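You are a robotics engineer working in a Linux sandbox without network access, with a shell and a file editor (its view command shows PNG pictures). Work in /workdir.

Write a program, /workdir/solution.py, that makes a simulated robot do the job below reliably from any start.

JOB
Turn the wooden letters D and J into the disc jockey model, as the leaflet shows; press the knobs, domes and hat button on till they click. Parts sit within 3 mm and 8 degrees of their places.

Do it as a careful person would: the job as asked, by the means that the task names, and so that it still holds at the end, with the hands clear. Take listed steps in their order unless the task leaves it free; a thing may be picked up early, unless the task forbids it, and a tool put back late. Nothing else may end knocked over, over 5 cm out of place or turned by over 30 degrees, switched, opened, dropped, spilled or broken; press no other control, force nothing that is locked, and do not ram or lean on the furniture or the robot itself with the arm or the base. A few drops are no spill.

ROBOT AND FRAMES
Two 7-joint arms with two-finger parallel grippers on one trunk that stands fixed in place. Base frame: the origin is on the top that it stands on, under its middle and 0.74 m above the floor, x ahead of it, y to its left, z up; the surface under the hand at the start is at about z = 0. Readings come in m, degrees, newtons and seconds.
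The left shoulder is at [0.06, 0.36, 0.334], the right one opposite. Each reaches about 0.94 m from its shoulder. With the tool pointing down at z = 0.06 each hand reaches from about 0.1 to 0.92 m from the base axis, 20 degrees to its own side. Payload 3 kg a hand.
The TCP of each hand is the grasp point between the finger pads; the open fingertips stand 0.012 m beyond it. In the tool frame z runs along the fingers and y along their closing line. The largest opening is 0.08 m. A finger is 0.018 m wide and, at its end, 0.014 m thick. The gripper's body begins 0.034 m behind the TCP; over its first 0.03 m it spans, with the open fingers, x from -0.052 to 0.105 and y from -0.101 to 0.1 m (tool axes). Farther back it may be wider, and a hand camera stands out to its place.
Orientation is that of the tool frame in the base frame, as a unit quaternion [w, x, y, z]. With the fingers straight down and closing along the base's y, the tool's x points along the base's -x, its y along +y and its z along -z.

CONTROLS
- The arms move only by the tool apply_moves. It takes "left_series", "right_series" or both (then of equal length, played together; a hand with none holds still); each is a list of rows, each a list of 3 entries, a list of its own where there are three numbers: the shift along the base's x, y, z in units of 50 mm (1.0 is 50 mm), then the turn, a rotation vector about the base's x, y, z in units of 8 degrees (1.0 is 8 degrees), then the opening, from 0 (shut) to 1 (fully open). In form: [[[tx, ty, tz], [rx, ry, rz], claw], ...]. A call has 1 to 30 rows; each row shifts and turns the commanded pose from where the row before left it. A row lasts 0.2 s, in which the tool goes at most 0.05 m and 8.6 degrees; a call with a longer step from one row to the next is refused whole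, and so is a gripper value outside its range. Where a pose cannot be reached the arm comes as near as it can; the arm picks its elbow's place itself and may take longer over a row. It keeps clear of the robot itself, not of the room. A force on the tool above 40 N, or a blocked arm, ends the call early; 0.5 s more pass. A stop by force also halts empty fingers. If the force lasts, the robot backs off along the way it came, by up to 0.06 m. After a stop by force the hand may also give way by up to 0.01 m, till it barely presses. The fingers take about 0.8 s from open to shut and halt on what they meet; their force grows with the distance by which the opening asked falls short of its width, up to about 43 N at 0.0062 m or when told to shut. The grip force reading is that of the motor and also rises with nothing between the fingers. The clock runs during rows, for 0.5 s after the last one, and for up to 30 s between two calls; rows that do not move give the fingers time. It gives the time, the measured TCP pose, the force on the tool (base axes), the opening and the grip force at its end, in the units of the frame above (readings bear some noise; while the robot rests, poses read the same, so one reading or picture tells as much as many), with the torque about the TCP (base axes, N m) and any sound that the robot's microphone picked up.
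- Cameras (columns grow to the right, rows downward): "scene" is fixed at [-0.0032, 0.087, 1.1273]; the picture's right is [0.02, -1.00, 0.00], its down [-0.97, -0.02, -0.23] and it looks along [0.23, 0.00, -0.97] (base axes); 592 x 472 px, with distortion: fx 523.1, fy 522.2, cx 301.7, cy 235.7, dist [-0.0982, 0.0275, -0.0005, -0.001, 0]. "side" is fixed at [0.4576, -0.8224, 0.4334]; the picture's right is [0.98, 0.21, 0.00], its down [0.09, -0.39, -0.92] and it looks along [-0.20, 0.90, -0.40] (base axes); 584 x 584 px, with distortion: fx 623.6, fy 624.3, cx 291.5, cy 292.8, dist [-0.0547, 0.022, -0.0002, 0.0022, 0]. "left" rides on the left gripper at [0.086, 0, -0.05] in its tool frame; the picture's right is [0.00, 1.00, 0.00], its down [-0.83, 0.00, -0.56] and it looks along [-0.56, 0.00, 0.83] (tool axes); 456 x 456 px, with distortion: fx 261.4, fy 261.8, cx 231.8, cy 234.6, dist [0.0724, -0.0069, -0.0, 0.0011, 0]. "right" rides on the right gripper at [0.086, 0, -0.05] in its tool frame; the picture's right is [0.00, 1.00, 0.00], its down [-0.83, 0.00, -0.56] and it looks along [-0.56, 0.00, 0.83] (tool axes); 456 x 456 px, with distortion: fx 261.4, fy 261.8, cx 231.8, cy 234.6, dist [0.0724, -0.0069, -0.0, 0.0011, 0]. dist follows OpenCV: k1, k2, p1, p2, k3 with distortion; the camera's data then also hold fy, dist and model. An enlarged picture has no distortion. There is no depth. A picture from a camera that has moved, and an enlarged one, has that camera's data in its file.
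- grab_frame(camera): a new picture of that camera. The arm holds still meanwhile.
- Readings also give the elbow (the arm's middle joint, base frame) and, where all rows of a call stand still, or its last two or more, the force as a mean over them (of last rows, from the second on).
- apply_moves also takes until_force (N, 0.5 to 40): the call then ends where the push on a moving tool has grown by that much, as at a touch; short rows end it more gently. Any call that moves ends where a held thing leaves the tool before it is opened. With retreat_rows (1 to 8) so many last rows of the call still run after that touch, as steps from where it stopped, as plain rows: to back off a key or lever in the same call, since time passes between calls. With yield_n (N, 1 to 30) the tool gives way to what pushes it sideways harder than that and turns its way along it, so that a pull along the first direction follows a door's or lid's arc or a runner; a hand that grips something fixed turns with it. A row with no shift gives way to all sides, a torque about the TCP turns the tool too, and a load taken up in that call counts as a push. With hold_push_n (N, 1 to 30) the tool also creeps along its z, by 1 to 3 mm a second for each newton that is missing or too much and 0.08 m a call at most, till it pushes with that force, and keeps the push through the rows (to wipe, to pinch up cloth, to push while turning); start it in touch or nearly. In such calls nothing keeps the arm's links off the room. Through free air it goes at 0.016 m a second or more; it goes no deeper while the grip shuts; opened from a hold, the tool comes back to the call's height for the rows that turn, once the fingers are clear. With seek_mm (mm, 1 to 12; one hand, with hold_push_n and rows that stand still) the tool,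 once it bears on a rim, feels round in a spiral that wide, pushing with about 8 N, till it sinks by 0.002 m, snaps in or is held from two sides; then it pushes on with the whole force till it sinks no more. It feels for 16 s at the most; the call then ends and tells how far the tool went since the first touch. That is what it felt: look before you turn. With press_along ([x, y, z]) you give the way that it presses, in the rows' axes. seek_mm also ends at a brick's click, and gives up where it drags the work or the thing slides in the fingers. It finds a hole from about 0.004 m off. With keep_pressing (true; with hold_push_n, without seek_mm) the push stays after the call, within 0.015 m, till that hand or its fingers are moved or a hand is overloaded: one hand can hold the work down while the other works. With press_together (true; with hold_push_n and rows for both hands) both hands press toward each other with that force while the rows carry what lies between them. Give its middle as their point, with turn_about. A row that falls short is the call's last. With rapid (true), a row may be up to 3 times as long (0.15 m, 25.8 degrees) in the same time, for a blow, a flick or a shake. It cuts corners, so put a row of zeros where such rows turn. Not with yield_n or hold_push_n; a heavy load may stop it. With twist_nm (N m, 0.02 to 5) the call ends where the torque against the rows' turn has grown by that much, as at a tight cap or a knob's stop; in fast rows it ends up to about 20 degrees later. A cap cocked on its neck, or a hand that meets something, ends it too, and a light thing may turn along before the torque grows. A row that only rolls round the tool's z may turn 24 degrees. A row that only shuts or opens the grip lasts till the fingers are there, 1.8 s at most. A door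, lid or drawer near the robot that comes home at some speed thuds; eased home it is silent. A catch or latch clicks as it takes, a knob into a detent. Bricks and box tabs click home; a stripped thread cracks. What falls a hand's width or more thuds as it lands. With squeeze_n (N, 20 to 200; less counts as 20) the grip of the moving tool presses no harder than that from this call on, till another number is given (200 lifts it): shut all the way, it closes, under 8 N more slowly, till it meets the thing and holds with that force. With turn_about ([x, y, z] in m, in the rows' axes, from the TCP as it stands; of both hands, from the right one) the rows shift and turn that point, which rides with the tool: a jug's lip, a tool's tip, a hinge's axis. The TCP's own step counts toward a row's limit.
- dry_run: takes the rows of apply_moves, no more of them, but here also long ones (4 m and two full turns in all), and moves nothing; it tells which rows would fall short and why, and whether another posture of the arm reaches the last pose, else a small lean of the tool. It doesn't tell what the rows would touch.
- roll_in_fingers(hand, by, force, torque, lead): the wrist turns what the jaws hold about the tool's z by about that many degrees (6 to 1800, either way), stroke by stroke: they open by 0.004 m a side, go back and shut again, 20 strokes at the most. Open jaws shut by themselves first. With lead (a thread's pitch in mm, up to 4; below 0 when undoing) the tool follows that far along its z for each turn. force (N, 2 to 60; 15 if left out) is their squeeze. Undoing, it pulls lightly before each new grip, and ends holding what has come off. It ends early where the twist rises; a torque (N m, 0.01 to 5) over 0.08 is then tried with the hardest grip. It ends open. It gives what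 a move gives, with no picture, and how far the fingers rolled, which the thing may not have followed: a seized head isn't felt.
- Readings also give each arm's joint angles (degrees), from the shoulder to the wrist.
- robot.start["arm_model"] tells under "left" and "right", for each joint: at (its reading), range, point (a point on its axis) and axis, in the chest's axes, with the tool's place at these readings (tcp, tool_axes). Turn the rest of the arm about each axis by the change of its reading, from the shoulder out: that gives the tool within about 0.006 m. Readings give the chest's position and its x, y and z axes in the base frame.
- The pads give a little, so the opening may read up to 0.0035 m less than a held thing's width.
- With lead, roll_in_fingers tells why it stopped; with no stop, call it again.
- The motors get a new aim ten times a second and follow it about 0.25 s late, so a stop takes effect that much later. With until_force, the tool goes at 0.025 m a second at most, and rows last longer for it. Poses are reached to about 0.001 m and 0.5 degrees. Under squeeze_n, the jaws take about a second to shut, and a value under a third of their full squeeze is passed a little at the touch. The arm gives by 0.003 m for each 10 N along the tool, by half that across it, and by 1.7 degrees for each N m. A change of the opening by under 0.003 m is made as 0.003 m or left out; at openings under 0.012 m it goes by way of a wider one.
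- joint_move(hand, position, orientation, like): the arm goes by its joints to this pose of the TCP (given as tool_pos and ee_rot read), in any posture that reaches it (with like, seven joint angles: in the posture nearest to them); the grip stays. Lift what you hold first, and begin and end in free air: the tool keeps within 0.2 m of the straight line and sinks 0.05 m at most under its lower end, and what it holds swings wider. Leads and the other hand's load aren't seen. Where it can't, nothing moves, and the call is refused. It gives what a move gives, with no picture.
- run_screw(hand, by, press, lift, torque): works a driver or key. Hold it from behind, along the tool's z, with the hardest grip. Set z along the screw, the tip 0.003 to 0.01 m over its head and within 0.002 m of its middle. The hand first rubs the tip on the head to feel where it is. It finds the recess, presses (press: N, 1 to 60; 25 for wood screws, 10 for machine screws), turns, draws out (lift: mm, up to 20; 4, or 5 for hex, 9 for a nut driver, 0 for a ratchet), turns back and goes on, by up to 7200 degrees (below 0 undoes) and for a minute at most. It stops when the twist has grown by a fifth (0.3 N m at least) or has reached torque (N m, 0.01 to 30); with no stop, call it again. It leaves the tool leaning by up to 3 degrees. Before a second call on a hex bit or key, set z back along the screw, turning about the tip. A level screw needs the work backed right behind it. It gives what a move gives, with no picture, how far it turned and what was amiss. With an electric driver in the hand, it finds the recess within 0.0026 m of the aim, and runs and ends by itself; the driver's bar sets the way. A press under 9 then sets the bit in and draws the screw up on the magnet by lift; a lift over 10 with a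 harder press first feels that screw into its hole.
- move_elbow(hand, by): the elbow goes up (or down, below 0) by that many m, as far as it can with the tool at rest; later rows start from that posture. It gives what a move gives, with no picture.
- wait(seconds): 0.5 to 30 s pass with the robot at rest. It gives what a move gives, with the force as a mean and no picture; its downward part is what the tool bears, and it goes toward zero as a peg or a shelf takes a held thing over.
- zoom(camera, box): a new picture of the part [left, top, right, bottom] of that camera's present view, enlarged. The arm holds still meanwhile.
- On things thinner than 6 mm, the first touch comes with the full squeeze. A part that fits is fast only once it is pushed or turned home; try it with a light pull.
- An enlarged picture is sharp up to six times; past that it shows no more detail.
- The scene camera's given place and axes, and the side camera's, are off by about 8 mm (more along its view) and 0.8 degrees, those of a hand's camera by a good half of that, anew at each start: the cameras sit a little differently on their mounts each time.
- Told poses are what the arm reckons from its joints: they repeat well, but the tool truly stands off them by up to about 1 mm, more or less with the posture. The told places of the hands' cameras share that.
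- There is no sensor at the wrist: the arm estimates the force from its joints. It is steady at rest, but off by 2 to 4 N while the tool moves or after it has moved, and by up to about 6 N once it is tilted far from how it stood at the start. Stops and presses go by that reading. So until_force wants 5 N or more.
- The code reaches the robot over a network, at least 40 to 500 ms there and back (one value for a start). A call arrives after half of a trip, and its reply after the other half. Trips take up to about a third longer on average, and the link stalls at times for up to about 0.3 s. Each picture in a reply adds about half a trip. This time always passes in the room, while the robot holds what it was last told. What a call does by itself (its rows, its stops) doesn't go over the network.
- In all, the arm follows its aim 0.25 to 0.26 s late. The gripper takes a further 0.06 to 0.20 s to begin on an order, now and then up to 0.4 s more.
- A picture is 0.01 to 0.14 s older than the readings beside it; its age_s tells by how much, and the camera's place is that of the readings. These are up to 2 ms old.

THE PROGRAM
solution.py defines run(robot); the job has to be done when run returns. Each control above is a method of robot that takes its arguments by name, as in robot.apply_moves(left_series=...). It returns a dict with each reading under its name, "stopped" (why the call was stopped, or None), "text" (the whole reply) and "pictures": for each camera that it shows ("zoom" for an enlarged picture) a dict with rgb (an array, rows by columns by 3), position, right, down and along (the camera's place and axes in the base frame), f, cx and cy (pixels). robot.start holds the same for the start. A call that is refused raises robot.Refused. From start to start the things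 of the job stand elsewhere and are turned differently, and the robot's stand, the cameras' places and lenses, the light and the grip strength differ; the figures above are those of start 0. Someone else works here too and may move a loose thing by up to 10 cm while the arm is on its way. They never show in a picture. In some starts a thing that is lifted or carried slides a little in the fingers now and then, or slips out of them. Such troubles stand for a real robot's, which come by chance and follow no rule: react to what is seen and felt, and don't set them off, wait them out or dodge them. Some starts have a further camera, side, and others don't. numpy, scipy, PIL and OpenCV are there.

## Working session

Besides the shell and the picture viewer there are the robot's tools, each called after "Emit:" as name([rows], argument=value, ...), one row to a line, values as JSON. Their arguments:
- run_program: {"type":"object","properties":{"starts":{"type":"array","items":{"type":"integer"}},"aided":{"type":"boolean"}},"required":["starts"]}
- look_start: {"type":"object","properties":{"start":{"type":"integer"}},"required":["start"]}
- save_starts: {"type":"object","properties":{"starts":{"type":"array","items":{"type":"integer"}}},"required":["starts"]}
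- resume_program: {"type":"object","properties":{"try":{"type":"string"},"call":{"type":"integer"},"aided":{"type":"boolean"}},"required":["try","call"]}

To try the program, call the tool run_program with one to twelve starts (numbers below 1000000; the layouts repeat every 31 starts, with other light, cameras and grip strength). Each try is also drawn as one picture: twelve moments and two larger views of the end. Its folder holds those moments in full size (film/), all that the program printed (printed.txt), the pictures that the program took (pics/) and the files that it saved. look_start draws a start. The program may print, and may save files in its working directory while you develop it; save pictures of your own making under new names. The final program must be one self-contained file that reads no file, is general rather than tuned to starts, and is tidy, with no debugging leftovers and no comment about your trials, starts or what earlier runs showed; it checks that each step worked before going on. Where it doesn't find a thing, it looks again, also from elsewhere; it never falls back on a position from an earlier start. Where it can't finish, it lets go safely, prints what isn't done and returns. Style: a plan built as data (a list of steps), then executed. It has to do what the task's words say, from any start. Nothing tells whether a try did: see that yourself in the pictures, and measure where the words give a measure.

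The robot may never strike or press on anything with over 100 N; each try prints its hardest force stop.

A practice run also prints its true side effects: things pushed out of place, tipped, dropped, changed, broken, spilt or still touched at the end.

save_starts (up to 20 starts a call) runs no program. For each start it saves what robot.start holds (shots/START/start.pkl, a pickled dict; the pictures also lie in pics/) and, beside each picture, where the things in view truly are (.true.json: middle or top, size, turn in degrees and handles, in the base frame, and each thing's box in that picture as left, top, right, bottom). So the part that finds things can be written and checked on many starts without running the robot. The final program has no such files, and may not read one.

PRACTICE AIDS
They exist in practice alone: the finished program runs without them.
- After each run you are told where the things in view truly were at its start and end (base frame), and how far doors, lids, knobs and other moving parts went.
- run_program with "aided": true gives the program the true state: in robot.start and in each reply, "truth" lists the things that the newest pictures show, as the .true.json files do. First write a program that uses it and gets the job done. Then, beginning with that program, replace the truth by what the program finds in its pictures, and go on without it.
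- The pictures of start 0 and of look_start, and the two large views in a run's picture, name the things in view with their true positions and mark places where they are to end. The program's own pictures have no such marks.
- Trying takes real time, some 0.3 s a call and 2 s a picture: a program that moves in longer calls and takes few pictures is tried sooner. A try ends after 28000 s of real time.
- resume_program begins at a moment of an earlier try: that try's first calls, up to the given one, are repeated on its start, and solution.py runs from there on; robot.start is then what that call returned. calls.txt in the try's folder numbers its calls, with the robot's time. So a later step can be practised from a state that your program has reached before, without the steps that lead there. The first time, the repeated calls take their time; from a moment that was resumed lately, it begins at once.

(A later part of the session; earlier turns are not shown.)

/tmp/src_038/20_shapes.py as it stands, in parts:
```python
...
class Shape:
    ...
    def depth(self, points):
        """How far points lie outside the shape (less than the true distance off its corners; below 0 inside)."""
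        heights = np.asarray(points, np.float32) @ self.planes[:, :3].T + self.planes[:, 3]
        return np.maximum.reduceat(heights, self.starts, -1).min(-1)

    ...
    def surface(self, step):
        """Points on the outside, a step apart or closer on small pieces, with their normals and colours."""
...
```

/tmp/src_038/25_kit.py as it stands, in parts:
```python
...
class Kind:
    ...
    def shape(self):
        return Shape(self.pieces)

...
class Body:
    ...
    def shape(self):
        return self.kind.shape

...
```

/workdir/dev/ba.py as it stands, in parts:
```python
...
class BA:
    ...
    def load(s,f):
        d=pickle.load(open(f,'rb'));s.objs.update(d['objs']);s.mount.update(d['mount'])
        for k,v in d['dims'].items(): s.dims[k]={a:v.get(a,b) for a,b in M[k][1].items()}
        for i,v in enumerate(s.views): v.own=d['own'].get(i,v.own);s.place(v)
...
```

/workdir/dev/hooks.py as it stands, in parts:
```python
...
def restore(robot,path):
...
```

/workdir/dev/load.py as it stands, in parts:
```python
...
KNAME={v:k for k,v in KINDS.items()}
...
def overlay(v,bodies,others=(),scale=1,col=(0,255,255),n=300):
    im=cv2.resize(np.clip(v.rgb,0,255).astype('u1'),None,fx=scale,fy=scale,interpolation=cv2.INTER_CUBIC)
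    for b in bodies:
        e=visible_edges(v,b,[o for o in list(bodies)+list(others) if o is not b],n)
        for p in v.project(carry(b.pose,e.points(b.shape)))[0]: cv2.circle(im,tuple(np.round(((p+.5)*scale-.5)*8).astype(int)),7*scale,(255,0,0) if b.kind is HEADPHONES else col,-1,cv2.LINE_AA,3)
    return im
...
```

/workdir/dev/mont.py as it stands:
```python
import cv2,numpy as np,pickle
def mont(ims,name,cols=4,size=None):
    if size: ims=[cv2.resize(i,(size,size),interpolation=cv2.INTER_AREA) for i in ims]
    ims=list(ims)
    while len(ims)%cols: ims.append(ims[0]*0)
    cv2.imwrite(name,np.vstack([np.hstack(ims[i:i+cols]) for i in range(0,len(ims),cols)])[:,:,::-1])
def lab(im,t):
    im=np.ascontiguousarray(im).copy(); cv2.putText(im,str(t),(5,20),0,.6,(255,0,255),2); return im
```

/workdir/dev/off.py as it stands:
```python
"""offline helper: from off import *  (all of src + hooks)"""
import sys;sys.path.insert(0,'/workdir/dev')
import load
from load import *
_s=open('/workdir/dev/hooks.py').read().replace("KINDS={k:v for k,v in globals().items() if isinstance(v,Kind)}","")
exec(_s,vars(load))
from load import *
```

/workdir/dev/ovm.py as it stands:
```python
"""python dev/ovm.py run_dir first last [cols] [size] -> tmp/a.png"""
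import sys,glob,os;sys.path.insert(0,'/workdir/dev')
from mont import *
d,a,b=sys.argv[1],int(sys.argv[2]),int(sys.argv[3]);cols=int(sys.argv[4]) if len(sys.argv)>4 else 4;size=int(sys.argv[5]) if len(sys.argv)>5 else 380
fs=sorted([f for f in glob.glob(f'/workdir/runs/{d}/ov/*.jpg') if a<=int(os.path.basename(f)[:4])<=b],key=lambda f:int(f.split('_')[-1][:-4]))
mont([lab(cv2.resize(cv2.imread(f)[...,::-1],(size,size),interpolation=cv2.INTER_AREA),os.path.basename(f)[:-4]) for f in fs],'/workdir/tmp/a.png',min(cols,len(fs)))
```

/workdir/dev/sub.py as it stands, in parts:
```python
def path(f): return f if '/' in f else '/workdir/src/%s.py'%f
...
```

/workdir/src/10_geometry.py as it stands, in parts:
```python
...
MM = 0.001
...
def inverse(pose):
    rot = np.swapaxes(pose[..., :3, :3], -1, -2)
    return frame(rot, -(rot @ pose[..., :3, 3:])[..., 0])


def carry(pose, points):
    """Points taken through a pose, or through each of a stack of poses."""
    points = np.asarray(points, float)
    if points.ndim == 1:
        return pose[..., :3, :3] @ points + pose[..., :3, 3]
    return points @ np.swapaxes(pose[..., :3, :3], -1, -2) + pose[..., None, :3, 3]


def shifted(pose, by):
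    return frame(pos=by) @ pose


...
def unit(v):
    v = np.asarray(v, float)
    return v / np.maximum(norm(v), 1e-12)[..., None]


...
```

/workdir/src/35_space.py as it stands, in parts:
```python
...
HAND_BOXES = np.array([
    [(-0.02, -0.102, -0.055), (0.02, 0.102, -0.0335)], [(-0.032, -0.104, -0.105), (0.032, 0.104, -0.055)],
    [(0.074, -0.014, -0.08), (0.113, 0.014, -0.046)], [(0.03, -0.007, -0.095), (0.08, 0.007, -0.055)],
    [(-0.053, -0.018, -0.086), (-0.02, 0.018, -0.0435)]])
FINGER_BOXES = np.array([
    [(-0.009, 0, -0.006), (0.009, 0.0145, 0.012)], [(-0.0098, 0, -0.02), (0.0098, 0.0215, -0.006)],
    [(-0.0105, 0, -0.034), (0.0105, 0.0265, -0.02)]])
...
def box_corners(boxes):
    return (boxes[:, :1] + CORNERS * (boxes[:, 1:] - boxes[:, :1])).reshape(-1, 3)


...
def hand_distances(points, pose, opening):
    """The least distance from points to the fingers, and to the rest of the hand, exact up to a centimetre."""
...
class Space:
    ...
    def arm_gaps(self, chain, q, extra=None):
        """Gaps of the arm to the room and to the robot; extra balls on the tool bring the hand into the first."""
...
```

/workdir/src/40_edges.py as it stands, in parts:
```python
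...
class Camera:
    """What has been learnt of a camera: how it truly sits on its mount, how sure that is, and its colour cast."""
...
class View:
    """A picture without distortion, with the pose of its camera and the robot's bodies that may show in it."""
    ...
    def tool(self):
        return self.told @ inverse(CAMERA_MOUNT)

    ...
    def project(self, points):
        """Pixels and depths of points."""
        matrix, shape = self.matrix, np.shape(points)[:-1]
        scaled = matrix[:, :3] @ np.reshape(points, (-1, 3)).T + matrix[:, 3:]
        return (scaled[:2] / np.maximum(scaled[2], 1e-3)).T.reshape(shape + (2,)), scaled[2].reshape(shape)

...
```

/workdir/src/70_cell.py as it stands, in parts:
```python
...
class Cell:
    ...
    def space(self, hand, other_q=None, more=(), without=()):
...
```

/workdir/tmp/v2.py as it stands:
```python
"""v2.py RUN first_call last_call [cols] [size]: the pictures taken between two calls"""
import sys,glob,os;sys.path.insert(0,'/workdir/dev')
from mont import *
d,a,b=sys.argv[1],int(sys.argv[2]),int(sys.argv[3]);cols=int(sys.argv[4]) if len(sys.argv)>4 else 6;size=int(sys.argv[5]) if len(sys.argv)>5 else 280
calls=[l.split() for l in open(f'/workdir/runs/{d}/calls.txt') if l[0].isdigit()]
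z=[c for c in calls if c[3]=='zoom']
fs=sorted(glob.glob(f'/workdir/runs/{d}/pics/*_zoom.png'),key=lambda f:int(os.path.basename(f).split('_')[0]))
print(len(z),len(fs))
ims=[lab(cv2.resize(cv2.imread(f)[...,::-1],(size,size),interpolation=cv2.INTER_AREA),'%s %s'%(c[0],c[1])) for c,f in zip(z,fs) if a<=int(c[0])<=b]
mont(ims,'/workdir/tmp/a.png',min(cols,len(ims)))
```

```bash
cd /workdir; awk '/== rear knob 0/,/== trousers 0/' runs/038_start205/log.txt | cut -c1-200; sed -n 1,5p runs/038_start205/calls.txt | cut -c1-300; awk '$1>=340 && $1<=365' runs/038_start205/calls.txt | cut -c1-260; python dev/ovm.py 038_start205 336 366
```

```text
[ 522| 888| 110|288] == rear knob 0
[ 522| 894| 112|288] take KNOB(411,140,13.2)y62 left cost 1.04 w 14 lean 15 15 
[ 540| 908| 113|297]    watch [ 0.51 -0.61  0.7 ] mm [-0.2 -0.4 -0.1] deg share 0.99 last 0.99 of 74 sd [0.34 0.33 0.65]
[ 544| 910| 113|299]    watch [ 0.52 -0.57  0.78] mm [-0.3 -0.6 -0.6] deg share 0.99 last 0.99 of 77 sd [0.24 0.23 0.41]
[ 547| 913| 113|301]    watch [ 0.56 -0.63  0.62] mm [-0.3 -0.5 -0.1] deg share 0.99 last 0.99 of 82 sd [0.2  0.19 0.29]
[ 548| 914| 113|302]    miss [-0.31  0.36  0.61] mm [-0.   0.3 -0.3] deg width 13.0 force 41 [0.1 0.2 0.3]
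[ 552| 920| 113|305]    load [-0.76  0.09  0.32] mm [-0.1 -1.  -0. ] deg firm 0.95 slid 0.96 got 0.95 of 55
[ 555| 925| 114|308]    load [-1.01  0.01  0.47] mm [-0.1 -1.3 -0. ] deg firm 0.98 slid 0.97 got 0.98 of 53
[ 555| 925| 114|308]    watch [0.18 1.07 1.51] mm [0.  0.  0.1] deg share 0.93 last 0.93 of 301 sd [0.31 0.34 0.44]
[ 558| 928| 114|310]    load [-0.99  0.04  0.43] mm [-0.1 -1.2 -0. ] deg firm 0.93 slid 0.97 got 0.93 of 53
[ 558| 928| 114|310]    watch [0.31 1.17 1.79] mm [0.1 0.  0.1] deg share 0.94 last 0.95 of 245 sd [0.22 0.24 0.31]
[ 560| 931| 114|312]    load [-0.8   0.01  0.36] mm [-0.1 -1.  -0. ] deg firm 0.97 slid 0.97 got 0.97 of 53
[ 560| 931| 114|312]    watch [0.36 1.01 1.73] mm [0.1 0.  0.1] deg share 0.95 last 0.95 of 185 sd [0.18 0.19 0.23]
[ 564| 941| 114|314]    push 9 True [ 0.06 -0.66  0.21] mm [ 0.  -0.1 -0.1] deg [-1.1  0.7  0.4] []
[ 565| 946| 114|315]    push 18 False [ 0.3  -0.2  -1.09] mm [-0.2 -0.1 -0.1] deg [-2.5  1.9 11. ] ['heard: snap']
[ 571| 958| 115|320]    verify rear knob [-0.12  0.69 -0.  ] mm [-0.5 -0.5  0.2] deg views 1 share 0.96 of 77 colour 0.97 rival 0.00
[ 571| 958| 115|320] == front knob 0
[ 571| 960| 116|320] take KNOB(230,91,14.4)y171 left cost 0.86 w 14 lean 15 15 
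[ 577| 964| 116|324]    watch [ 0.08 -0.01  0.54] mm [-0.1 -0.4  0. ] deg share 0.98 last 0.98 of 75 sd [0.34 0.32 0.62]
[ 580| 967| 116|326]    watch [ 0.2  -0.08  0.74] mm [-0.3 -0.6 -0.1] deg share 0.98 last 0.99 of 76 sd [0.24 0.23 0.4 ]
[ 583| 969| 116|328]    watch [ 0.35 -0.09  0.64] mm [-0.3 -0.6  0.2] deg share 0.99 last 1.00 of 80 sd [0.2  0.19 0.29]
[ 585| 971| 116|329]    miss [-0.33  0.51  0.39] mm [-0.  -0.   0.3] deg width 13.0 force 41 [0.8 1.5 0.5]
[ 589| 977| 116|332]    load [-0.86  0.04  0.31] mm [-0.  -0.9 -0. ] deg firm 0.95 slid 0.96 got 0.95 of 56
[ 594| 985| 116|336]    load [-0.97 -0.01  0.38] mm [ 0.  -1.1  0. ] deg firm 0.90 slid 0.94 got 0.90 of 55
[ 594| 986| 116|336]    watch [-0.18  0.64 -0.48] mm [ 0.1  0.1 -0.3] deg share 0.94 last 0.94 of 253 sd [0.35 0.33 0.45]
[ 596| 989| 117|338]    load [-1.   -0.03  0.37] mm [ 0.1 -1.3  0. ] deg firm 0.95 slid 0.96 got 0.95 of 55
[ 596| 989| 117|338]    watch [-0.29  0.61 -0.39] mm [ 0.3  0.1 -0.2] deg share 0.95 last 0.96 of 181 sd [0.24 0.23 0.31]
[ 598| 992| 117|340]    load [-0.87 -0.    0.35] mm [ 0.  -0.9  0. ] deg firm 0.96 slid 0.97 got 0.96 of 56
[ 598| 992| 117|340]    watch [-0.33  0.69 -0.33] mm [ 0.4  0.2 -0.1] deg share 0.96 last 1.00 of 109 sd [0.19 0.19 0.24]
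[ 602|1002| 117|342]    push 9 False [ 0.47 -0.67  0.27] mm [-0.3 -0.1  0.2] deg [ 0.1 -1.8  8. ] []
[ 605|1014| 117|344]    push 18 False [ 1.1  -1.8   0.07] mm [-0.3 -0.   0.1] deg [ 0.2 -0.8 12.1] []
[ 611|1026| 117|349]    verify front knob [0.25 0.05 1.72] mm [-0.2 -0.7  0.1] deg views 1 share 0.97 of 78 colour 0.77 rival 0.00
[ 611|1026| 117|349] == front knob 1
[ 615|1033| 118|353]    watch [0.24 0.25 0.15] mm [0.2 0.1 0.2] deg share 1.00 last 1.00 of 132 sd [0.31 0.32 0.36]
[ 617|1035| 119|355]    watch [0.2  0.26 0.24] mm [0.2 0.2 0.2] deg share 0.99 last 0.99 of 132 sd [0.22 0.23 0.26]
[ 622|1044| 119|357]    push 31 False [ 1.11 -2.78 -0.46] mm [-0.6 -0.1 -0.2] deg [-0.8 -1.3 16.8] []
[ 626|1056| 119|359]    push 37 False [ 0.91 -2.98 -0.96] mm [-0.8 -0.4 -0.1] deg [ 0.6 -0.8 20.7] []
[ 631|1068| 119|365]    verify front knob [ 0.47 -0.63  0.76] mm [-0.8 -0.6 -0.4] deg views 1 share 0.95 of 80 colour 0.70 rival 0.00
[ 631|1068| 119|365] == trousers 0
1 0.2 s zoom
2 0.7 s zoom
3 1.1 s zoom
4 1.5 s zoom
5 3.9 s apply_moves
340 598.5 s zoom
341 600.0 s apply_moves
342 601.8 s apply_moves
343 603.1 s apply_moves
344 604.8 s apply_moves
345 606.0 s apply_moves
346 607.5 s apply_moves
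347 609.8 s apply_moves
348 610.0 s zoom
349 611.2 s apply_moves
350 613.5 s apply_moves
351 615.1 s joint_move
352 615.5 s dry_run
353 615.7 s zoom
354 616.9 s apply_moves
355 617.2 s zoom
356 619.9 s apply_moves
357 622.4 s apply_moves
358 623.5 s apply_moves
359 625.5 s apply_moves
360 626.7 s apply_moves
361 627.7 s apply_moves
362 629.0 s apply_moves
363 630.3 s apply_moves
364 631.3 s apply_moves
365 631.7 s zoom
```

View /workdir/tmp/a.png

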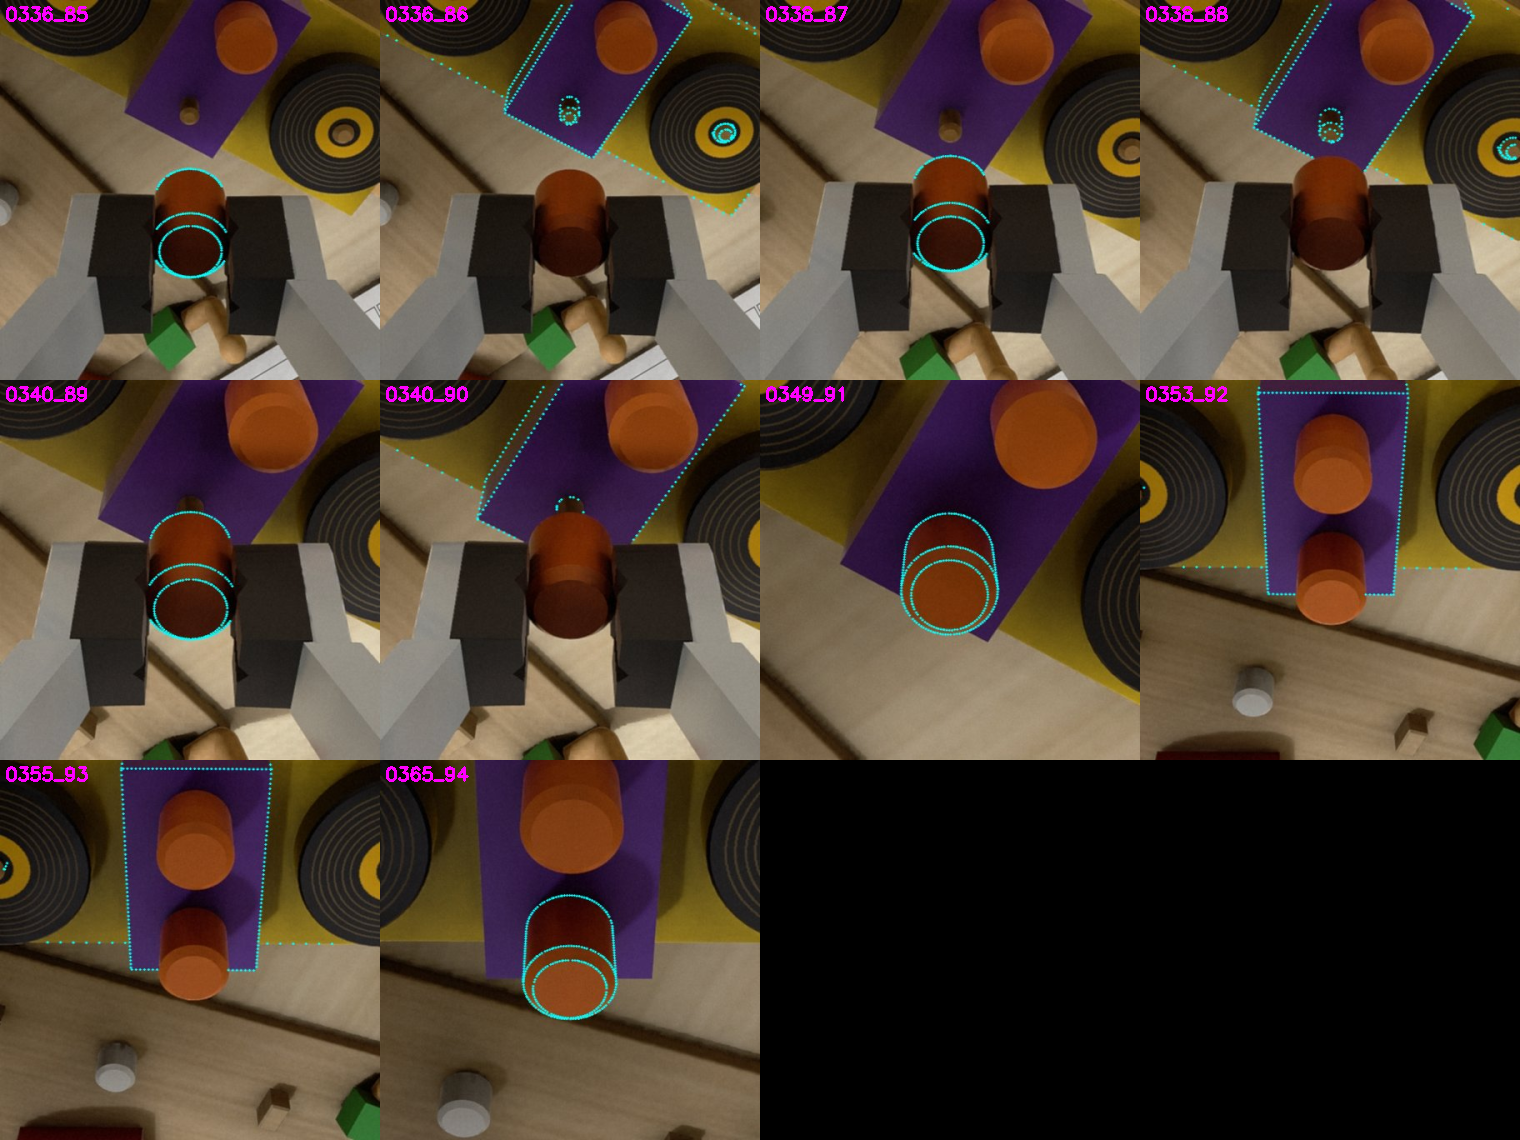

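```bash
cd /workdir; grep -h -E "push (18|31|37)" runs/03[678]_start*/log.txt --exclude='runs/036_start45/*' -H | grep -v 036_start45 | sed -E "s/'head pan[^]]*\]',? ?//; s/runs\///; s/\/log.txt:\[[^]]*\] +/ /; s/ mm \[[^]]*\] deg//" | cut -c1-110 | grep -E "False|push 3" | awk '{print}' | head -150
```

```text
036_start101 push 18 False [ 0.9   0.5  -2.78] [ 1.2  0.3 13.6] ['heard: snap']
036_start101 push 18 False [ 0.9   0.1  -2.76] [-2.1  1.2 12.7] ['heard: snap']
036_start101 push 18 False [ 0.7   0.3  -2.27] [-1.5 -0.4 15.1] ['stops so far: 1']
036_start101 push 31 True [ 3.12 -0.17  1.53] [1.9 0.1 2.2] ['heard: snap', 'stops so far: 1']
036_start101 push 31 True [ 0.51 -0.6   1.43] [-1.7 -2.   1.5] ['heard: snap', 'stops so far: 1']
036_start105 push 18 False [ 0.6  -0.4  -1.78] [ 3.   3.9 16. ] ['heard: snap']
036_start105 push 31 True [-0.21 -0.73  0.83] [0.1 0.5 2.8] ['heard: snap']
036_start105 push 18 False [-0.4  0.5  0.7] [-2.2 -4.6 17.7] ['heard: snap']
036_start105 push 31 True [0.68 1.79 2.52] [-0.7  0.1  3.4] ['heard: snap']
036_start106 push 18 False [ 0.6  -1.5  -2.57] [-2.  -3.7 14.6] []
036_start106 push 31 True [ 0.71 -0.94 -0.16] [-0.2 -3.2  5.4] ['heard: snap']
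036_start106 push 18 False [ 0.4   1.4  -0.38] [ 1.1 -0.1 14.6] []
036_start106 push 31 False [ 0.6  -1.18 -0.4 ] [-5.1  2.  29.7] ['heard: snap']
036_start106 push 18 False [ 0.4 -0.1 -0.2] [-4.6 -1.1 17.3] ['heard: snap']
036_start106 push 18 False [-0.   -0.    0.17] [-3.  -5.2 17.8] ['heard: snap']
036_start33 push 18 False [ 1.3   0.8  -0.26] [ 0.3 -2.5 13.8] []
036_start33 push 31 False [ 3.32 -1.43 -1.07] [ 2.7  5.1 28.9] ['heard: snap']
036_start33 push 18 False [ 0.2 -0.4  0.1] [-4.2 -3.9 14.3] ['heard: snap']
036_start33 push 31 True [ 0.06 -0.97  1.98] [3.  0.2 4.1] ['heard: snap']
036_start34 push 31 False [ 2.46 -1.41 -1.09] [ 0.6  5.6 25.3] ['heard: snap']
036_start34 push 18 False [-0.5  -0.3  -2.54] [-5.6  6.5 15. ] ['heard: snap']
036_start35 push 18 False [ 0.2  -0.1  -0.26] [-3.8  2.2 14.7] ['heard: snap']
036_start35 push 18 False [ 0.5  0.  -0.8] [-1.3  2.8 17.2] ['heard: snap']
036_start35 push 18 False [ 0.6  -0.9   0.45] [-2.9  3.9 17.6] []
036_start35 push 31 False [ 0.8  -1.65  2.07] [-2.8  6.4 28.2] ['heard: snap']
036_start40 push 18 False [ 0.6  -1.   -0.73] [ 0.1  0.6 14.2] []
036_start40 push 31 False [ 2.4  -1.72  0.03] [ 1.3  3.6 22.1] ['heard: snap']
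036_start40 push 18 False [ 0.3  -0.5  -1.39] [-0.5  2.8 11.5] ['heard: snap']
036_start40 push 18 False [-0.   -0.6   0.05] [-1.5  1.4 15.3] []
036_start40 push 31 False [ 1.12 -1.5   1.46] [-3.5  4.6 25.5] ['heard: snap']
036_start40 push 18 False [ 0.1  -0.7  -0.55] [-3.   4.6 14.7] ['heard: snap']
036_start41 push 18 False [ 0.3 -1.5 -1.1] [-2.2  0.8 17.4] ['heard: snap']
036_start41 push 18 False [-0.   -0.   -1.07] [-2.5  2.9 15.2] ['heard: snap']
036_start41 push 31 False [1.61 0.53 1.82] [-6.4 -3.3 29.9] ['heard: snap']
036_start41 push 31 True [0.83 0.81 2.13] [1.6 1.5 5.6] ['heard: snap']
036_start46 push 18 False [-0.    0.1   2.63] [-0.9  0.7  0.7] []
036_start46 push 18 False [ 0.7  -0.3  -1.31] [-1.9  0.1 15.2] ['heard: snap']
036_start46 push 31 False [ 0.39  2.07 -0.34] [-3.7 -6.  20.2] ['heard: snap']
036_start46 push 18 False [ 1.    0.2  -1.25] [-0.2 -6.2 12.5] []
036_start46 push 31 True [1.72 0.26 1.82] [-3.6  0.2  6. ] ['heard: snap']
037_start49 push 18 False [ 0.5  -0.4  -2.05] [ 1.6  0.8 14.3] ['heard: snap']
037_start49 push 31 True [ 0.88 -0.95  2.85] [0.  0.  3.3] ['heard: snap']
037_start49 push 31 False [ 1.2  -1.45  2.14] [-2.8  5.2 29.4] ['heard: snap']
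037_start50 push 18 False [ 1.   -0.6  -0.37] [-2.4  4.3 13.3] ['heard: snap']
037_start50 push 18 False [ 1.3  -2.1  -0.01] [-2.2 -0.4 14. ] []
037_start50 push 31 False [ 1.24 -3.2  -0.6 ] [-1.2 -1.8 17.1] []
037_start50 push 37 False [ 1.15 -3.31 -0.8 ] [-1.8 -1.4 21. ] []
037_start50 push 31 False [ 0.69 -2.31  1.61] [-0.8  4.  24.3] ['heard: snap']
037_start50 push 31 True [0.97 0.51 1.54] [-0.7 -2.   2.2] ['heard: snap']
037_start53 push 18 False [ 0.7 -0.2 -0.1] [ 0.9  0.4 13.7] []
037_start53 push 31 False [ 2.93 -1.5  -0.32] [ 1.2  5.4 20.4] ['heard: snap']
037_start53 push 18 False [-0.1  -0.2  -1.84] [-0.7  3.1 13.1] ['heard: snap']
037_start53 push 18 False [ 0.3  -0.2   0.01] [-1.8  2.4 13.1] ['heard: snap', 'hardest press of base, trunk o
037_start54 push 18 False [ 0.5  -0.1  -2.22] [ 1.   0.7 13.6] ['heard: snap']
037_start54 push 18 False [-0.   -0.   -0.64] [-1.  -0.8 16.7] ['heard: snap']
037_start54 push 18 False [0.4  0.1  0.11] [-2.9 -4.1 16. ] []
037_start54 push 31 False [1.03 1.99 1.66] [-4.2 -7.7 26.3] ['heard: snap']
037_start55 push 18 False [ 1.4  -0.8  -0.33] [ 0.2  1.6 12.2] []
037_start55 push 31 False [ 1.73 -0.89 -1.36] [ 0.8  4.2 20.4] ['heard: snap']
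037_start55 push 18 False [ 0.2   0.   -1.03] [-3.9  2.2 14.3] ['heard: snap']
037_start55 push 31 True [ 0.69 -0.72  1.76] [-1.5 -1.9  1.5] ['heard: snap']
037_start56 push 18 False [ 0.9  -0.1  -3.13] [ 2.9 -1.5 12.9] ['heard: snap']
037_start56 push 18 False [-0.1  0.3 -0.4] [ 0.5 -2.1 14.5] []
037_start56 push 31 True [ 1.16 -1.09  0.77] [ 0.2 -2.   1.6] ['heard: snap']
037_start56 push 31 False [1.07 1.93 1.6 ] [-5.3 -7.3 27.2] ['heard: snap']
037_start58 push 18 False [ 0.4   0.2  -0.87] [-2.8 -3.6 15.3] ['heard: snap']
037_start58 push 18 False [ 1.7  -0.2  -0.48] [ 0.8  0.9 15.8] []
037_start58 push 31 False [ 2.34 -0.97 -0.92] [ 0.5  2.8 22.3] ['heard: snap']
037_start58 push 31 True [0.6  1.22 1.86] [-0.6  1.4  0.8] ['heard: snap']
037_start60 push 18 False [ 1.3  -0.6  -1.41] [ 0.2  0.3 11.5] []
037_start60 push 31 False [ 2.31  1.41 -0.14] [ 1.2 -5.3 23.6] ['heard: snap']
037_start60 push 18 False [ 0.1  -0.1  -2.31] [-5.4  2.2 12.9] ['heard: snap']
037_start60 push 18 False [ 0.6  -0.2  -0.26] [-5.1  1.  15.1] []
037_start60 push 31 False [ 1.32 -1.82  1.27] [-8.   3.  27.8] ['heard: snap']
037_start61 push 18 False [ 1.   -0.2  -1.89] [ 0.5  0.8 12.7] []
037_start61 push 31 False [ 2.87  1.73 -0.67] [ 0.9 -5.  19.1] ['heard: snap']
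037_start61 push 18 False [ 0.5   0.   -2.91] [-4.1 -1.1 15.1] []
037_start61 push 31 False [ 0.07  1.47 -0.89] [-1.6 -6.9 21.8] ['heard: snap']
037_start61 push 31 True [0.78 0.04 1.62] [-0.6 -1.3  3.9] ['heard: snap']
037_start66 push 18 False [-0.3   0.3  -1.39] [-4.3  1.3 16.4] []
037_start66 push 31 False [ 0.14 -0.88  0.21] [-3.9  6.2 25.5] ['heard: snap']
037_start66 push 18 False [ 1.3   0.3  -0.77] [ 0.4  2.9 13. ] ['heard: snap']
037_start66 push 18 False [-0.2   0.2  -1.12] [-0.8  2.7 16.8] ['heard: snap']
037_start66 push 31 True [0.55 0.72 1.98] [1.1 1.4 3.5] ['heard: snap']
037_start76 push 18 False [ 0.5   0.3  -1.21] [-2.8 -2.3 13.8] ['heard: snap']
037_start76 push 18 False [-0.2  -0.2  -1.76] [-1.9  3.3 18.9] []
037_start76 push 31 False [-0.2   1.55  0.14] [-4.4 -8.6 26.2] ['heard: snap']
037_start76 push 18 False [ 0.3  -0.3   0.48] [-0.5 -4.9 13.2] ['heard: snap']
038_start205 push 18 False [ 0.3  -0.2  -1.09] [-2.5  1.9 11. ] ['heard: snap']
038_start205 push 18 False [ 1.1  -1.8   0.07] [ 0.2 -0.8 12.1] []
038_start205 push 31 False [ 1.11 -2.78 -0.46] [-0.8 -1.3 16.8] []
038_start205 push 37 False [ 0.91 -2.98 -0.96] [ 0.6 -0.8 20.7] []
038_start205 push 31 False [ 0.39 -2.49  2.02] [-1.7  6.8 25.3] ['heard: snap']
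038_start205 push 31 True [1.06 0.62 2.14] [ 0.  -1.1  2.6] ['heard: snap']
038_start208 push 18 False [ 1.9  -0.5  -0.23] [ 1.6  0.3 15.7] []
038_start208 push 31 False [ 1.91 -1.29 -0.71] [ 0.4  2.8 19.8] ['heard: snap']
038_start208 push 18 False [ 0.1  -0.7  -0.18] [-0.4  1.7 17.2] []
038_start208 push 31 False [-0.21 -1.37 -0.12] [-3.3  4.  22.9] ['heard: snap']
038_start208 push 31 True [0.65 0.35 1.58] [-1.7  1.7  6.5] ['heard: snap']
038_start208 push 18 False [ 0.4  -0.8   1.29] [-2.   2.3 17.1] []
038_start208 push 31 True [1.04 0.25 1.99] [-0.6  0.4  4. ] ['heard: snap']
038_start213 push 18 False [ 0.3   0.   -1.84] [ 0.3  0.2 11.7] []
038_start213 push 31 False [ 0.68 -1.18 -0.25] [-4.5  3.5 22.7] ['heard: snap']
038_start213 push 18 False [ 0.9  -0.1  -0.29] [-3.4 -2.6 17.1] ['heard: snap']
038_start217 push 18 False [ 0.1   0.   -2.71] [-3.9  2.4 15.7] []
038_start217 push 31 True [ 1.06 -0.92  0.08] [-1.8  1.4  4. ] ['heard: snap']
038_start217 push 18 False [ 0.6   0.2  -1.72] [-2.8 -1.5 14.2] []
038_start217 push 31 True [0.41 0.82 1.58] [-0.5  0.7  1.9] ['heard: snap']
038_start217 push 18 False [ 0.    0.9  -0.45] [-0.9 -4.6 14.9] ['heard: snap', 'stops so far: 1, the hardest 
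038_start217 push 31 True [ 0.08 -0.46  1.55] [-1.  -1.2  3.4] ['heard: snap', 'stops so far: 1, the hardest a
038_start218 push 18 False [ 1.8  -0.8   0.16] [-0.4  3.2 14.2] []
038_start218 push 31 False [ 2.29 -1.27 -0.71] [-0.3  5.3 19.3] ['heard: snap']
038_start218 push 18 False [ 0.1  -0.9   0.24] [-3.3  5.2 12.9] ['heard: snap']
038_start220 push 18 False [ 0.7  -0.4  -1.22] [-1.   4.5 16.6] ['heard: snap']
038_start220 push 18 False [ 0.3  -0.2   0.24] [-2.2 -3.4 15.5] ['heard: snap']
038_start220 push 18 False [ 0.6  -0.7  -0.31] [-2.4  2.3 17.7] []
038_start220 push 31 False [ 0.61 -1.25  1.63] [-4.7  8.3 29.2] ['heard: snap']
038_start224 push 18 False [ 0.5   0.2  -2.07] [ 1.2 -0.8 12.8] ['heard: snap']
038_start224 push 18 False [ 0.4   0.2  -2.28] [-2.4 -0.2 13.2] []
038_start224 push 31 True [0.89 0.28 0.36] [-0.9 -1.1  1.3] ['heard: snap']
038_start225 push 18 False [ 2.3  -0.9  -1.34] [ 1.4  4.2 16. ] ['heard: snap']
038_start229 push 18 False [ 1.7  -1.2  -0.48] [-0.4  4.1 16.4] []
038_start229 push 31 False [ 3.32 -1.25 -1.21] [ 3.7  8.6 31.3] ['heard: snap']
038_start229 push 18 False [-0.1  -0.2   0.29] [-2.4 -5.2 14.9] ['heard: snap']
038_start230 push 18 False [ 0.8  -1.5  -1.83] [-2.9 -1.4 14.9] ['heard: snap']
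038_start230 push 18 False [-0.1   1.4  -0.49] [ 0.2 -1.  10.5] []
038_start230 push 31 True [ 1.88 -0.43  0.07] [ 1.5 -0.2  4. ] ['heard: snap']
038_start230 push 18 False [-0.1  -0.9  -0.74] [-2.4  2.6 11.4] []
038_start230 push 31 False [ 1.39 -0.99  1.34] [-5.   4.2 28.7] ['heard: snap']
038_start231 push 18 False [ 0.7   0.5  -0.84] [-1.5  0.  15.1] ['heard: snap']
038_start231 push 18 False [-0.2  -0.    0.39] [-2.5 -1.9 19.9] ['heard: snap']
```

```bash
cd /workdir; grep -n -B14 -A12 "passed its limit" runs/038_start217/log.txt | cut -c1-330; python dev/ovm.py 038_start229 516 523; cp tmp/a.png tmp/b.png; python tmp/v2.py 038_start217 606 622 4 380
```

```text
243-[ 988|1643| 235|568]    watch [-0.35  0.61  0.38] mm [-0.  -0.   0.1] deg share 0.94 last 0.88 of 243 sd [0.18 0.2  0.21]
244-[ 991|1649| 235|570]    push 9 False [-0.19  0.82 -2.19] mm [ 0.4 -0.2 -0. ] deg [-1.7 -0.4  4.3] ['head pan, tilt: [8.7, 60.8]']
245-[ 997|1659| 235|575]    verify reaching arm [0.11 1.27 1.71] mm [ 5.5  2.7 -0.8] deg views 1 share 0.74 of 127 colour 1.00 rival 0.29
246-[1014|1675| 236|583]    verify reaching arm [1.61 0.38 0.76] mm [ 4.4 -1.9 -1.1] deg views 3 share 0.98 of 330 colour 0.98 rival 0.29
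247-[1014|1675| 236|583] == reaching arm 3
248-[1027|1687| 237|590]    watch [ 0.41 -0.19 -0.02] mm [-0.   0.3 -0.6] deg share 0.94 last 0.94 of 336 sd [0.41 0.38 0.44]
249-[1028|1689| 237|592]    watch [ 0.5   0.03 -0.03] mm [-0.1  0.4 -1. ] deg share 0.91 last 0.91 of 335 sd [0.29 0.28 0.32]
250-[1033|1693| 237|594]    push 9 False [ 0.21  1.17 -0.29] mm [ 0.1  0.1 -0.1] deg [-2.6 -0.2  5.1] ['head pan, tilt: [8.7, 60.8]']
251-[1038|1704| 238|600]    verify reaching arm [0.16 0.39 0.78] mm [ 4.  -2.  -0.3] deg views 1 share 0.99 of 130 colour 0.98 rival 0.59
252-[1038|1704| 238|600] == raised arm 0
253-[1038|1739| 245|600] nudge RAISED_(485,-145,7.9)y-124^90 left cost 4.74 w 72 lean 30 [ 10. -37.   0.]
254-[1062|1756| 246|609]    watch [ 0.41 -0.34  0.22] mm [ 0.5  0.1 -0. ] deg share 0.94 last 0.94 of 99 sd [0.32 0.38 0.66]
255-[1066|1759| 246|611]    watch [ 0.34 -0.4   0.2 ] mm [ 0.9 -0.1  0.1] deg share 0.91 last 0.88 of 86 sd [0.23 0.28 0.45]
256-[1068|1761| 246|613]    watch [ 0.32 -0.41  0.26] mm [ 1.  -0.2  0.2] deg share 0.92 last 0.93 of 17 sd [0.18 0.25 0.39]
257:[1070|1763| 246|614]    stopped left stopped in row 6 (left hand): the force on the tool passed its limit at 40 N (the readings are from after the stop); the commanded pose is now the measured one [ 0.453 -0.132  0.025] [-1.5 -0.2 -0.2] [-1.13  0.8   0.14 -1.74  0.57  2.31  0.9 ]
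258-[1070|1763| 246|614]    nudged [  6.19 -21.55   1.62] mm [-0.1 -0.  -0. ] deg [-1.5 -0.2 -0.2] ['head pan, tilt: [8.7, 60.8]', 'stops so far: 1, the hardest at 40 N']
259-[1074|1766| 246|616] == raised arm 1
260-[1074|1766| 246|616] review [ 0.495 -0.182  0.   ]
261-[1096|1798| 249|626]    examine RAISED_(491,-158,8.2)y-127^89 views 3 share 0.89 colour 0.95 rival 0.37
262-[1096|1813| 252|626] nudge RAISED_(491,-158,8.2)y-127^89 right cost 2.91 w 72 lean 21 [ 10. -37.   0.]
263-[1106|1821| 252|631]    watch [0.11 0.35 0.02] mm [ 0.4  0.3 -0.4] deg share 0.98 last 0.98 of 131 sd [0.34 0.37 0.45]
264-[1110|1823| 253|633]    watch [0.1  0.22 0.38] mm [ 0.4  0.3 -0.3] deg share 0.98 last 0.99 of 132 sd [0.24 0.27 0.29]
265-[1112|1826| 253|635]    watch [0.14 0.27 0.36] mm [ 0.4  0.3 -0.2] deg share 0.97 last 0.95 of 125 sd [0.2  0.22 0.22]
266-[1115|1828| 253|636]    nudged [ 10.09 -35.85   1.62] mm [ 0.1 -0.2 -0.4] deg [-2.5  2.1  2.3] ['head pan, tilt: [8.7, 60.8]', 'stops so far: 1, the hardest at 40 N']
267-[1118|1832| 253|638] == raised arm 2
268-[1118|1832| 253|638] review [ 0.501 -0.194  0.   ]
269-[1131|1851| 255|646]    examine RAISED_(503,-178,7.4)y-139^90 views 3 share 0.90 colour 0.95 rival 0.39
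355 355
```

View /workdir/tmp/a.png

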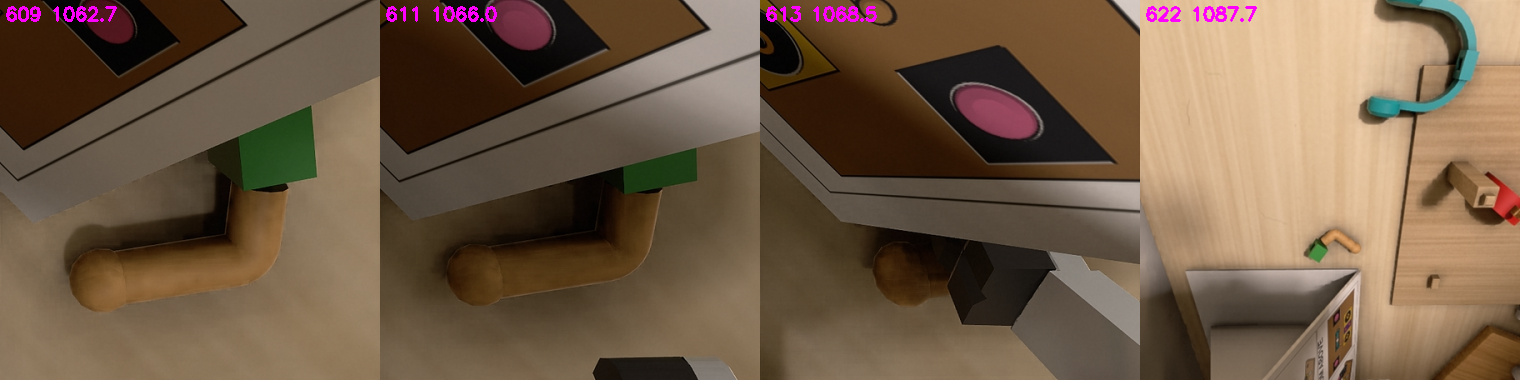

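View /workdir/tmp/b.png

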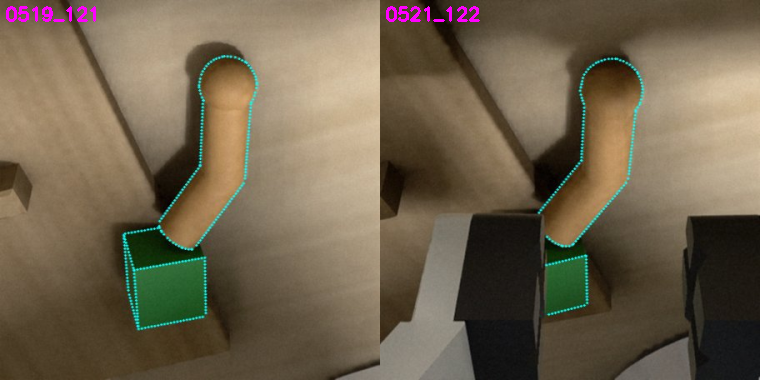

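```bash
cd /workdir; cat > tmp/g1.py <<'E'
import sys;sys.path.insert(0,'/workdir/tmp')
from p1 import *
c=restore(None,'runs/038_start217/cp_s10.pkl');h=c.hands[0]
q=np.array([-1.13,0.8,0.14,-1.74,0.57,2.31,0.9]);P=h.chain.tool(q);P[:3,3]=[0.453,-0.132,0.025]
L=c.furniture[0];print(P,L.pose)
for k in (0,3,6):
    p=shifted(P,unit([10,-37,0])*k*MM)
    tips=box_corners(FINGER_BOXES)+Y*.04;tips=carry(p,np.vstack([tips,tips*[1,-1,1]]));hand=carry(p,box_corners(HAND_BOXES))
    dt,dh=(L.shape.depth(carry(inverse(L.pose),x)) for x in (tips,hand))
    print(k,'cloud',np.array(hand_distances(L.cloud,p,.08))/MM,'tips',dt.min()/MM,dt.argmin(),'hand corners',dh.min()/MM,dh.argmin(),carry(inverse(p),hand[dh.argmin()]))
    dense=carry(L.pose,L.shape.surface(.003)[0]);print('  dense',np.array(hand_distances(dense,p,.08))/MM)
s=c.space(h);print(s.arm_gaps(h.chain,q[None]))
E
python tmp/g1.py
```

```text
[[ 0.616  0.704  0.353  0.453]
 [ 0.606 -0.71   0.359 -0.132]
 [ 0.504 -0.007 -0.864  0.025]
 [ 0.     0.     0.     1.   ]] [[ 1.     0.     0.     0.463]
 [-0.     1.    -0.     0.08 ]
 [-0.     0.     1.     0.   ]
 [ 0.     0.     0.     1.   ]]
0 cloud [10. 10.] tips 20.934462 5 hand corners 17.449524 23 [ 0.113  0.014 -0.046]
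  dense [10. 10.]
3 cloud [10. 10.] tips 23.830458 5 hand corners 16.785189 23 [ 0.113  0.014 -0.046]
  dense [10. 10.]
6 cloud [10. 10.] tips 26.726439 5 hand corners 16.120855 23 [ 0.113  0.014 -0.046]
  dense [10. 10.]
(array([0.032]), array([-0.03]))
```

```bash
cd /workdir; sed -n 12,30p src/55_room.py; cat >> tmp/g1.py <<'E'
from load import undump,overlay
for b in c.bodies:
    for k in (0,6):
        p=shifted(P,unit([10,-37,0])*k*MM)
        d=np.array(hand_distances(carry(b.pose,b.shape.surface(.003)[0]),p,.08))/MM
        if d.min()<9.9: print(KNAME[b.kind],k,d, np.array(hand_distances(b.cloud,p,.08))/MM)
import json
calls=[l.split() for l in open('runs/038_start217/calls.txt') if l[0].isdigit()]
z=[x for x in calls if x[3]=='zoom'];fs=sorted(glob.glob('runs/038_start217/pics/*_zoom.png'),key=lambda f:int(os.path.basename(f).split('_')[0]))
ims=[]
for x,f in zip(z,fs):
    if 620<=int(x[0])<=626:
        j=json.load(open(f[:-4]+'.json'));j=j.get('camera',j) if isinstance(j.get('camera'),dict) else j
        j['rgb']=cv2.imread(f)[...,::-1].copy();hh=min(c.hands,key=lambda h:0)
        v=View(j,Camera());im=overlay(v,c.furniture)
        tips=box_corners(FINGER_BOXES[:1])+Y*.04
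        for pt in v.project(carry(P,np.vstack([tips,tips*[1,-1,1]])))[0]: cv2.circle(im,tuple(pt.astype(int)),2,(255,0,0),-1)
        for pt in v.project(carry(P,box_corners(HAND_BOXES)))[0]: cv2.circle(im,tuple(pt.astype(int)),2,(0,0,255),-1)
        ims.append(im)
mont(ims,'tmp/a.png',3)
E
python tmp/g1.py | tail -8
```

```text
                       prism([(130, 200), (180, 4), (190, 4), (136, 208)], 330)))
LEAFLET_FROM_CORNER = np.array([-0.211, -0.7, 0])
BOARD = Kind(painted('wood', slab(270, 240, (0, 6))))
HOLDERS = np.array([  # the pegs on the right board: x, y, width, depth, top
    (92, -42, 16, 16, 72), (92, -42, 8, 8, 80), (92, 79, 8, 14, 16), (-25, 89, 7, 7, 16), (-62, -96, 7, 7, 16)])
PEG_BOARD = Kind(BOARD.pieces + painted('wood', *(slab(width, depth, (6, top)) + (x, y, 0)
                                                  for x, y, width, depth, top in HOLDERS)))
CLOTH_PEAK, CLOTH_SLOPES = np.array([0.025, -0.02, 0.068]), np.array([0.45, 0.25, 0])
MAP_STEP = 0.003


def heaped(points):
    """Of the points that look like the cloth from above, those that lie under the slopes of its heap."""
    return points[points[:, 2] < CLOTH_PEAK[2] - norm((points - points.mean(0) - CLOTH_PEAK) * CLOTH_SLOPES)]


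def warmth(rgb):
    return np.log((rgb[..., 0] + 8) / (rgb[..., 2] + 8))

  dense [10. 10.]
6 cloud [10. 10.] tips 26.726439 5 hand corners 16.120855 23 [ 0.113  0.014 -0.046]
  dense [10. 10.]
(array([0.032]), array([-0.03]))
PEG_BOARD 0 [ 4.452 10.   ] [10. 10.]
PEG_BOARD 6 [ 4.407 10.   ] [10. 10.]
RAISED_ARM 0 [ 0.717 10.   ] [ 0.619 10.   ]
RAISED_ARM 6 [ 2.617 10.   ] [ 2.538 10.   ]
```

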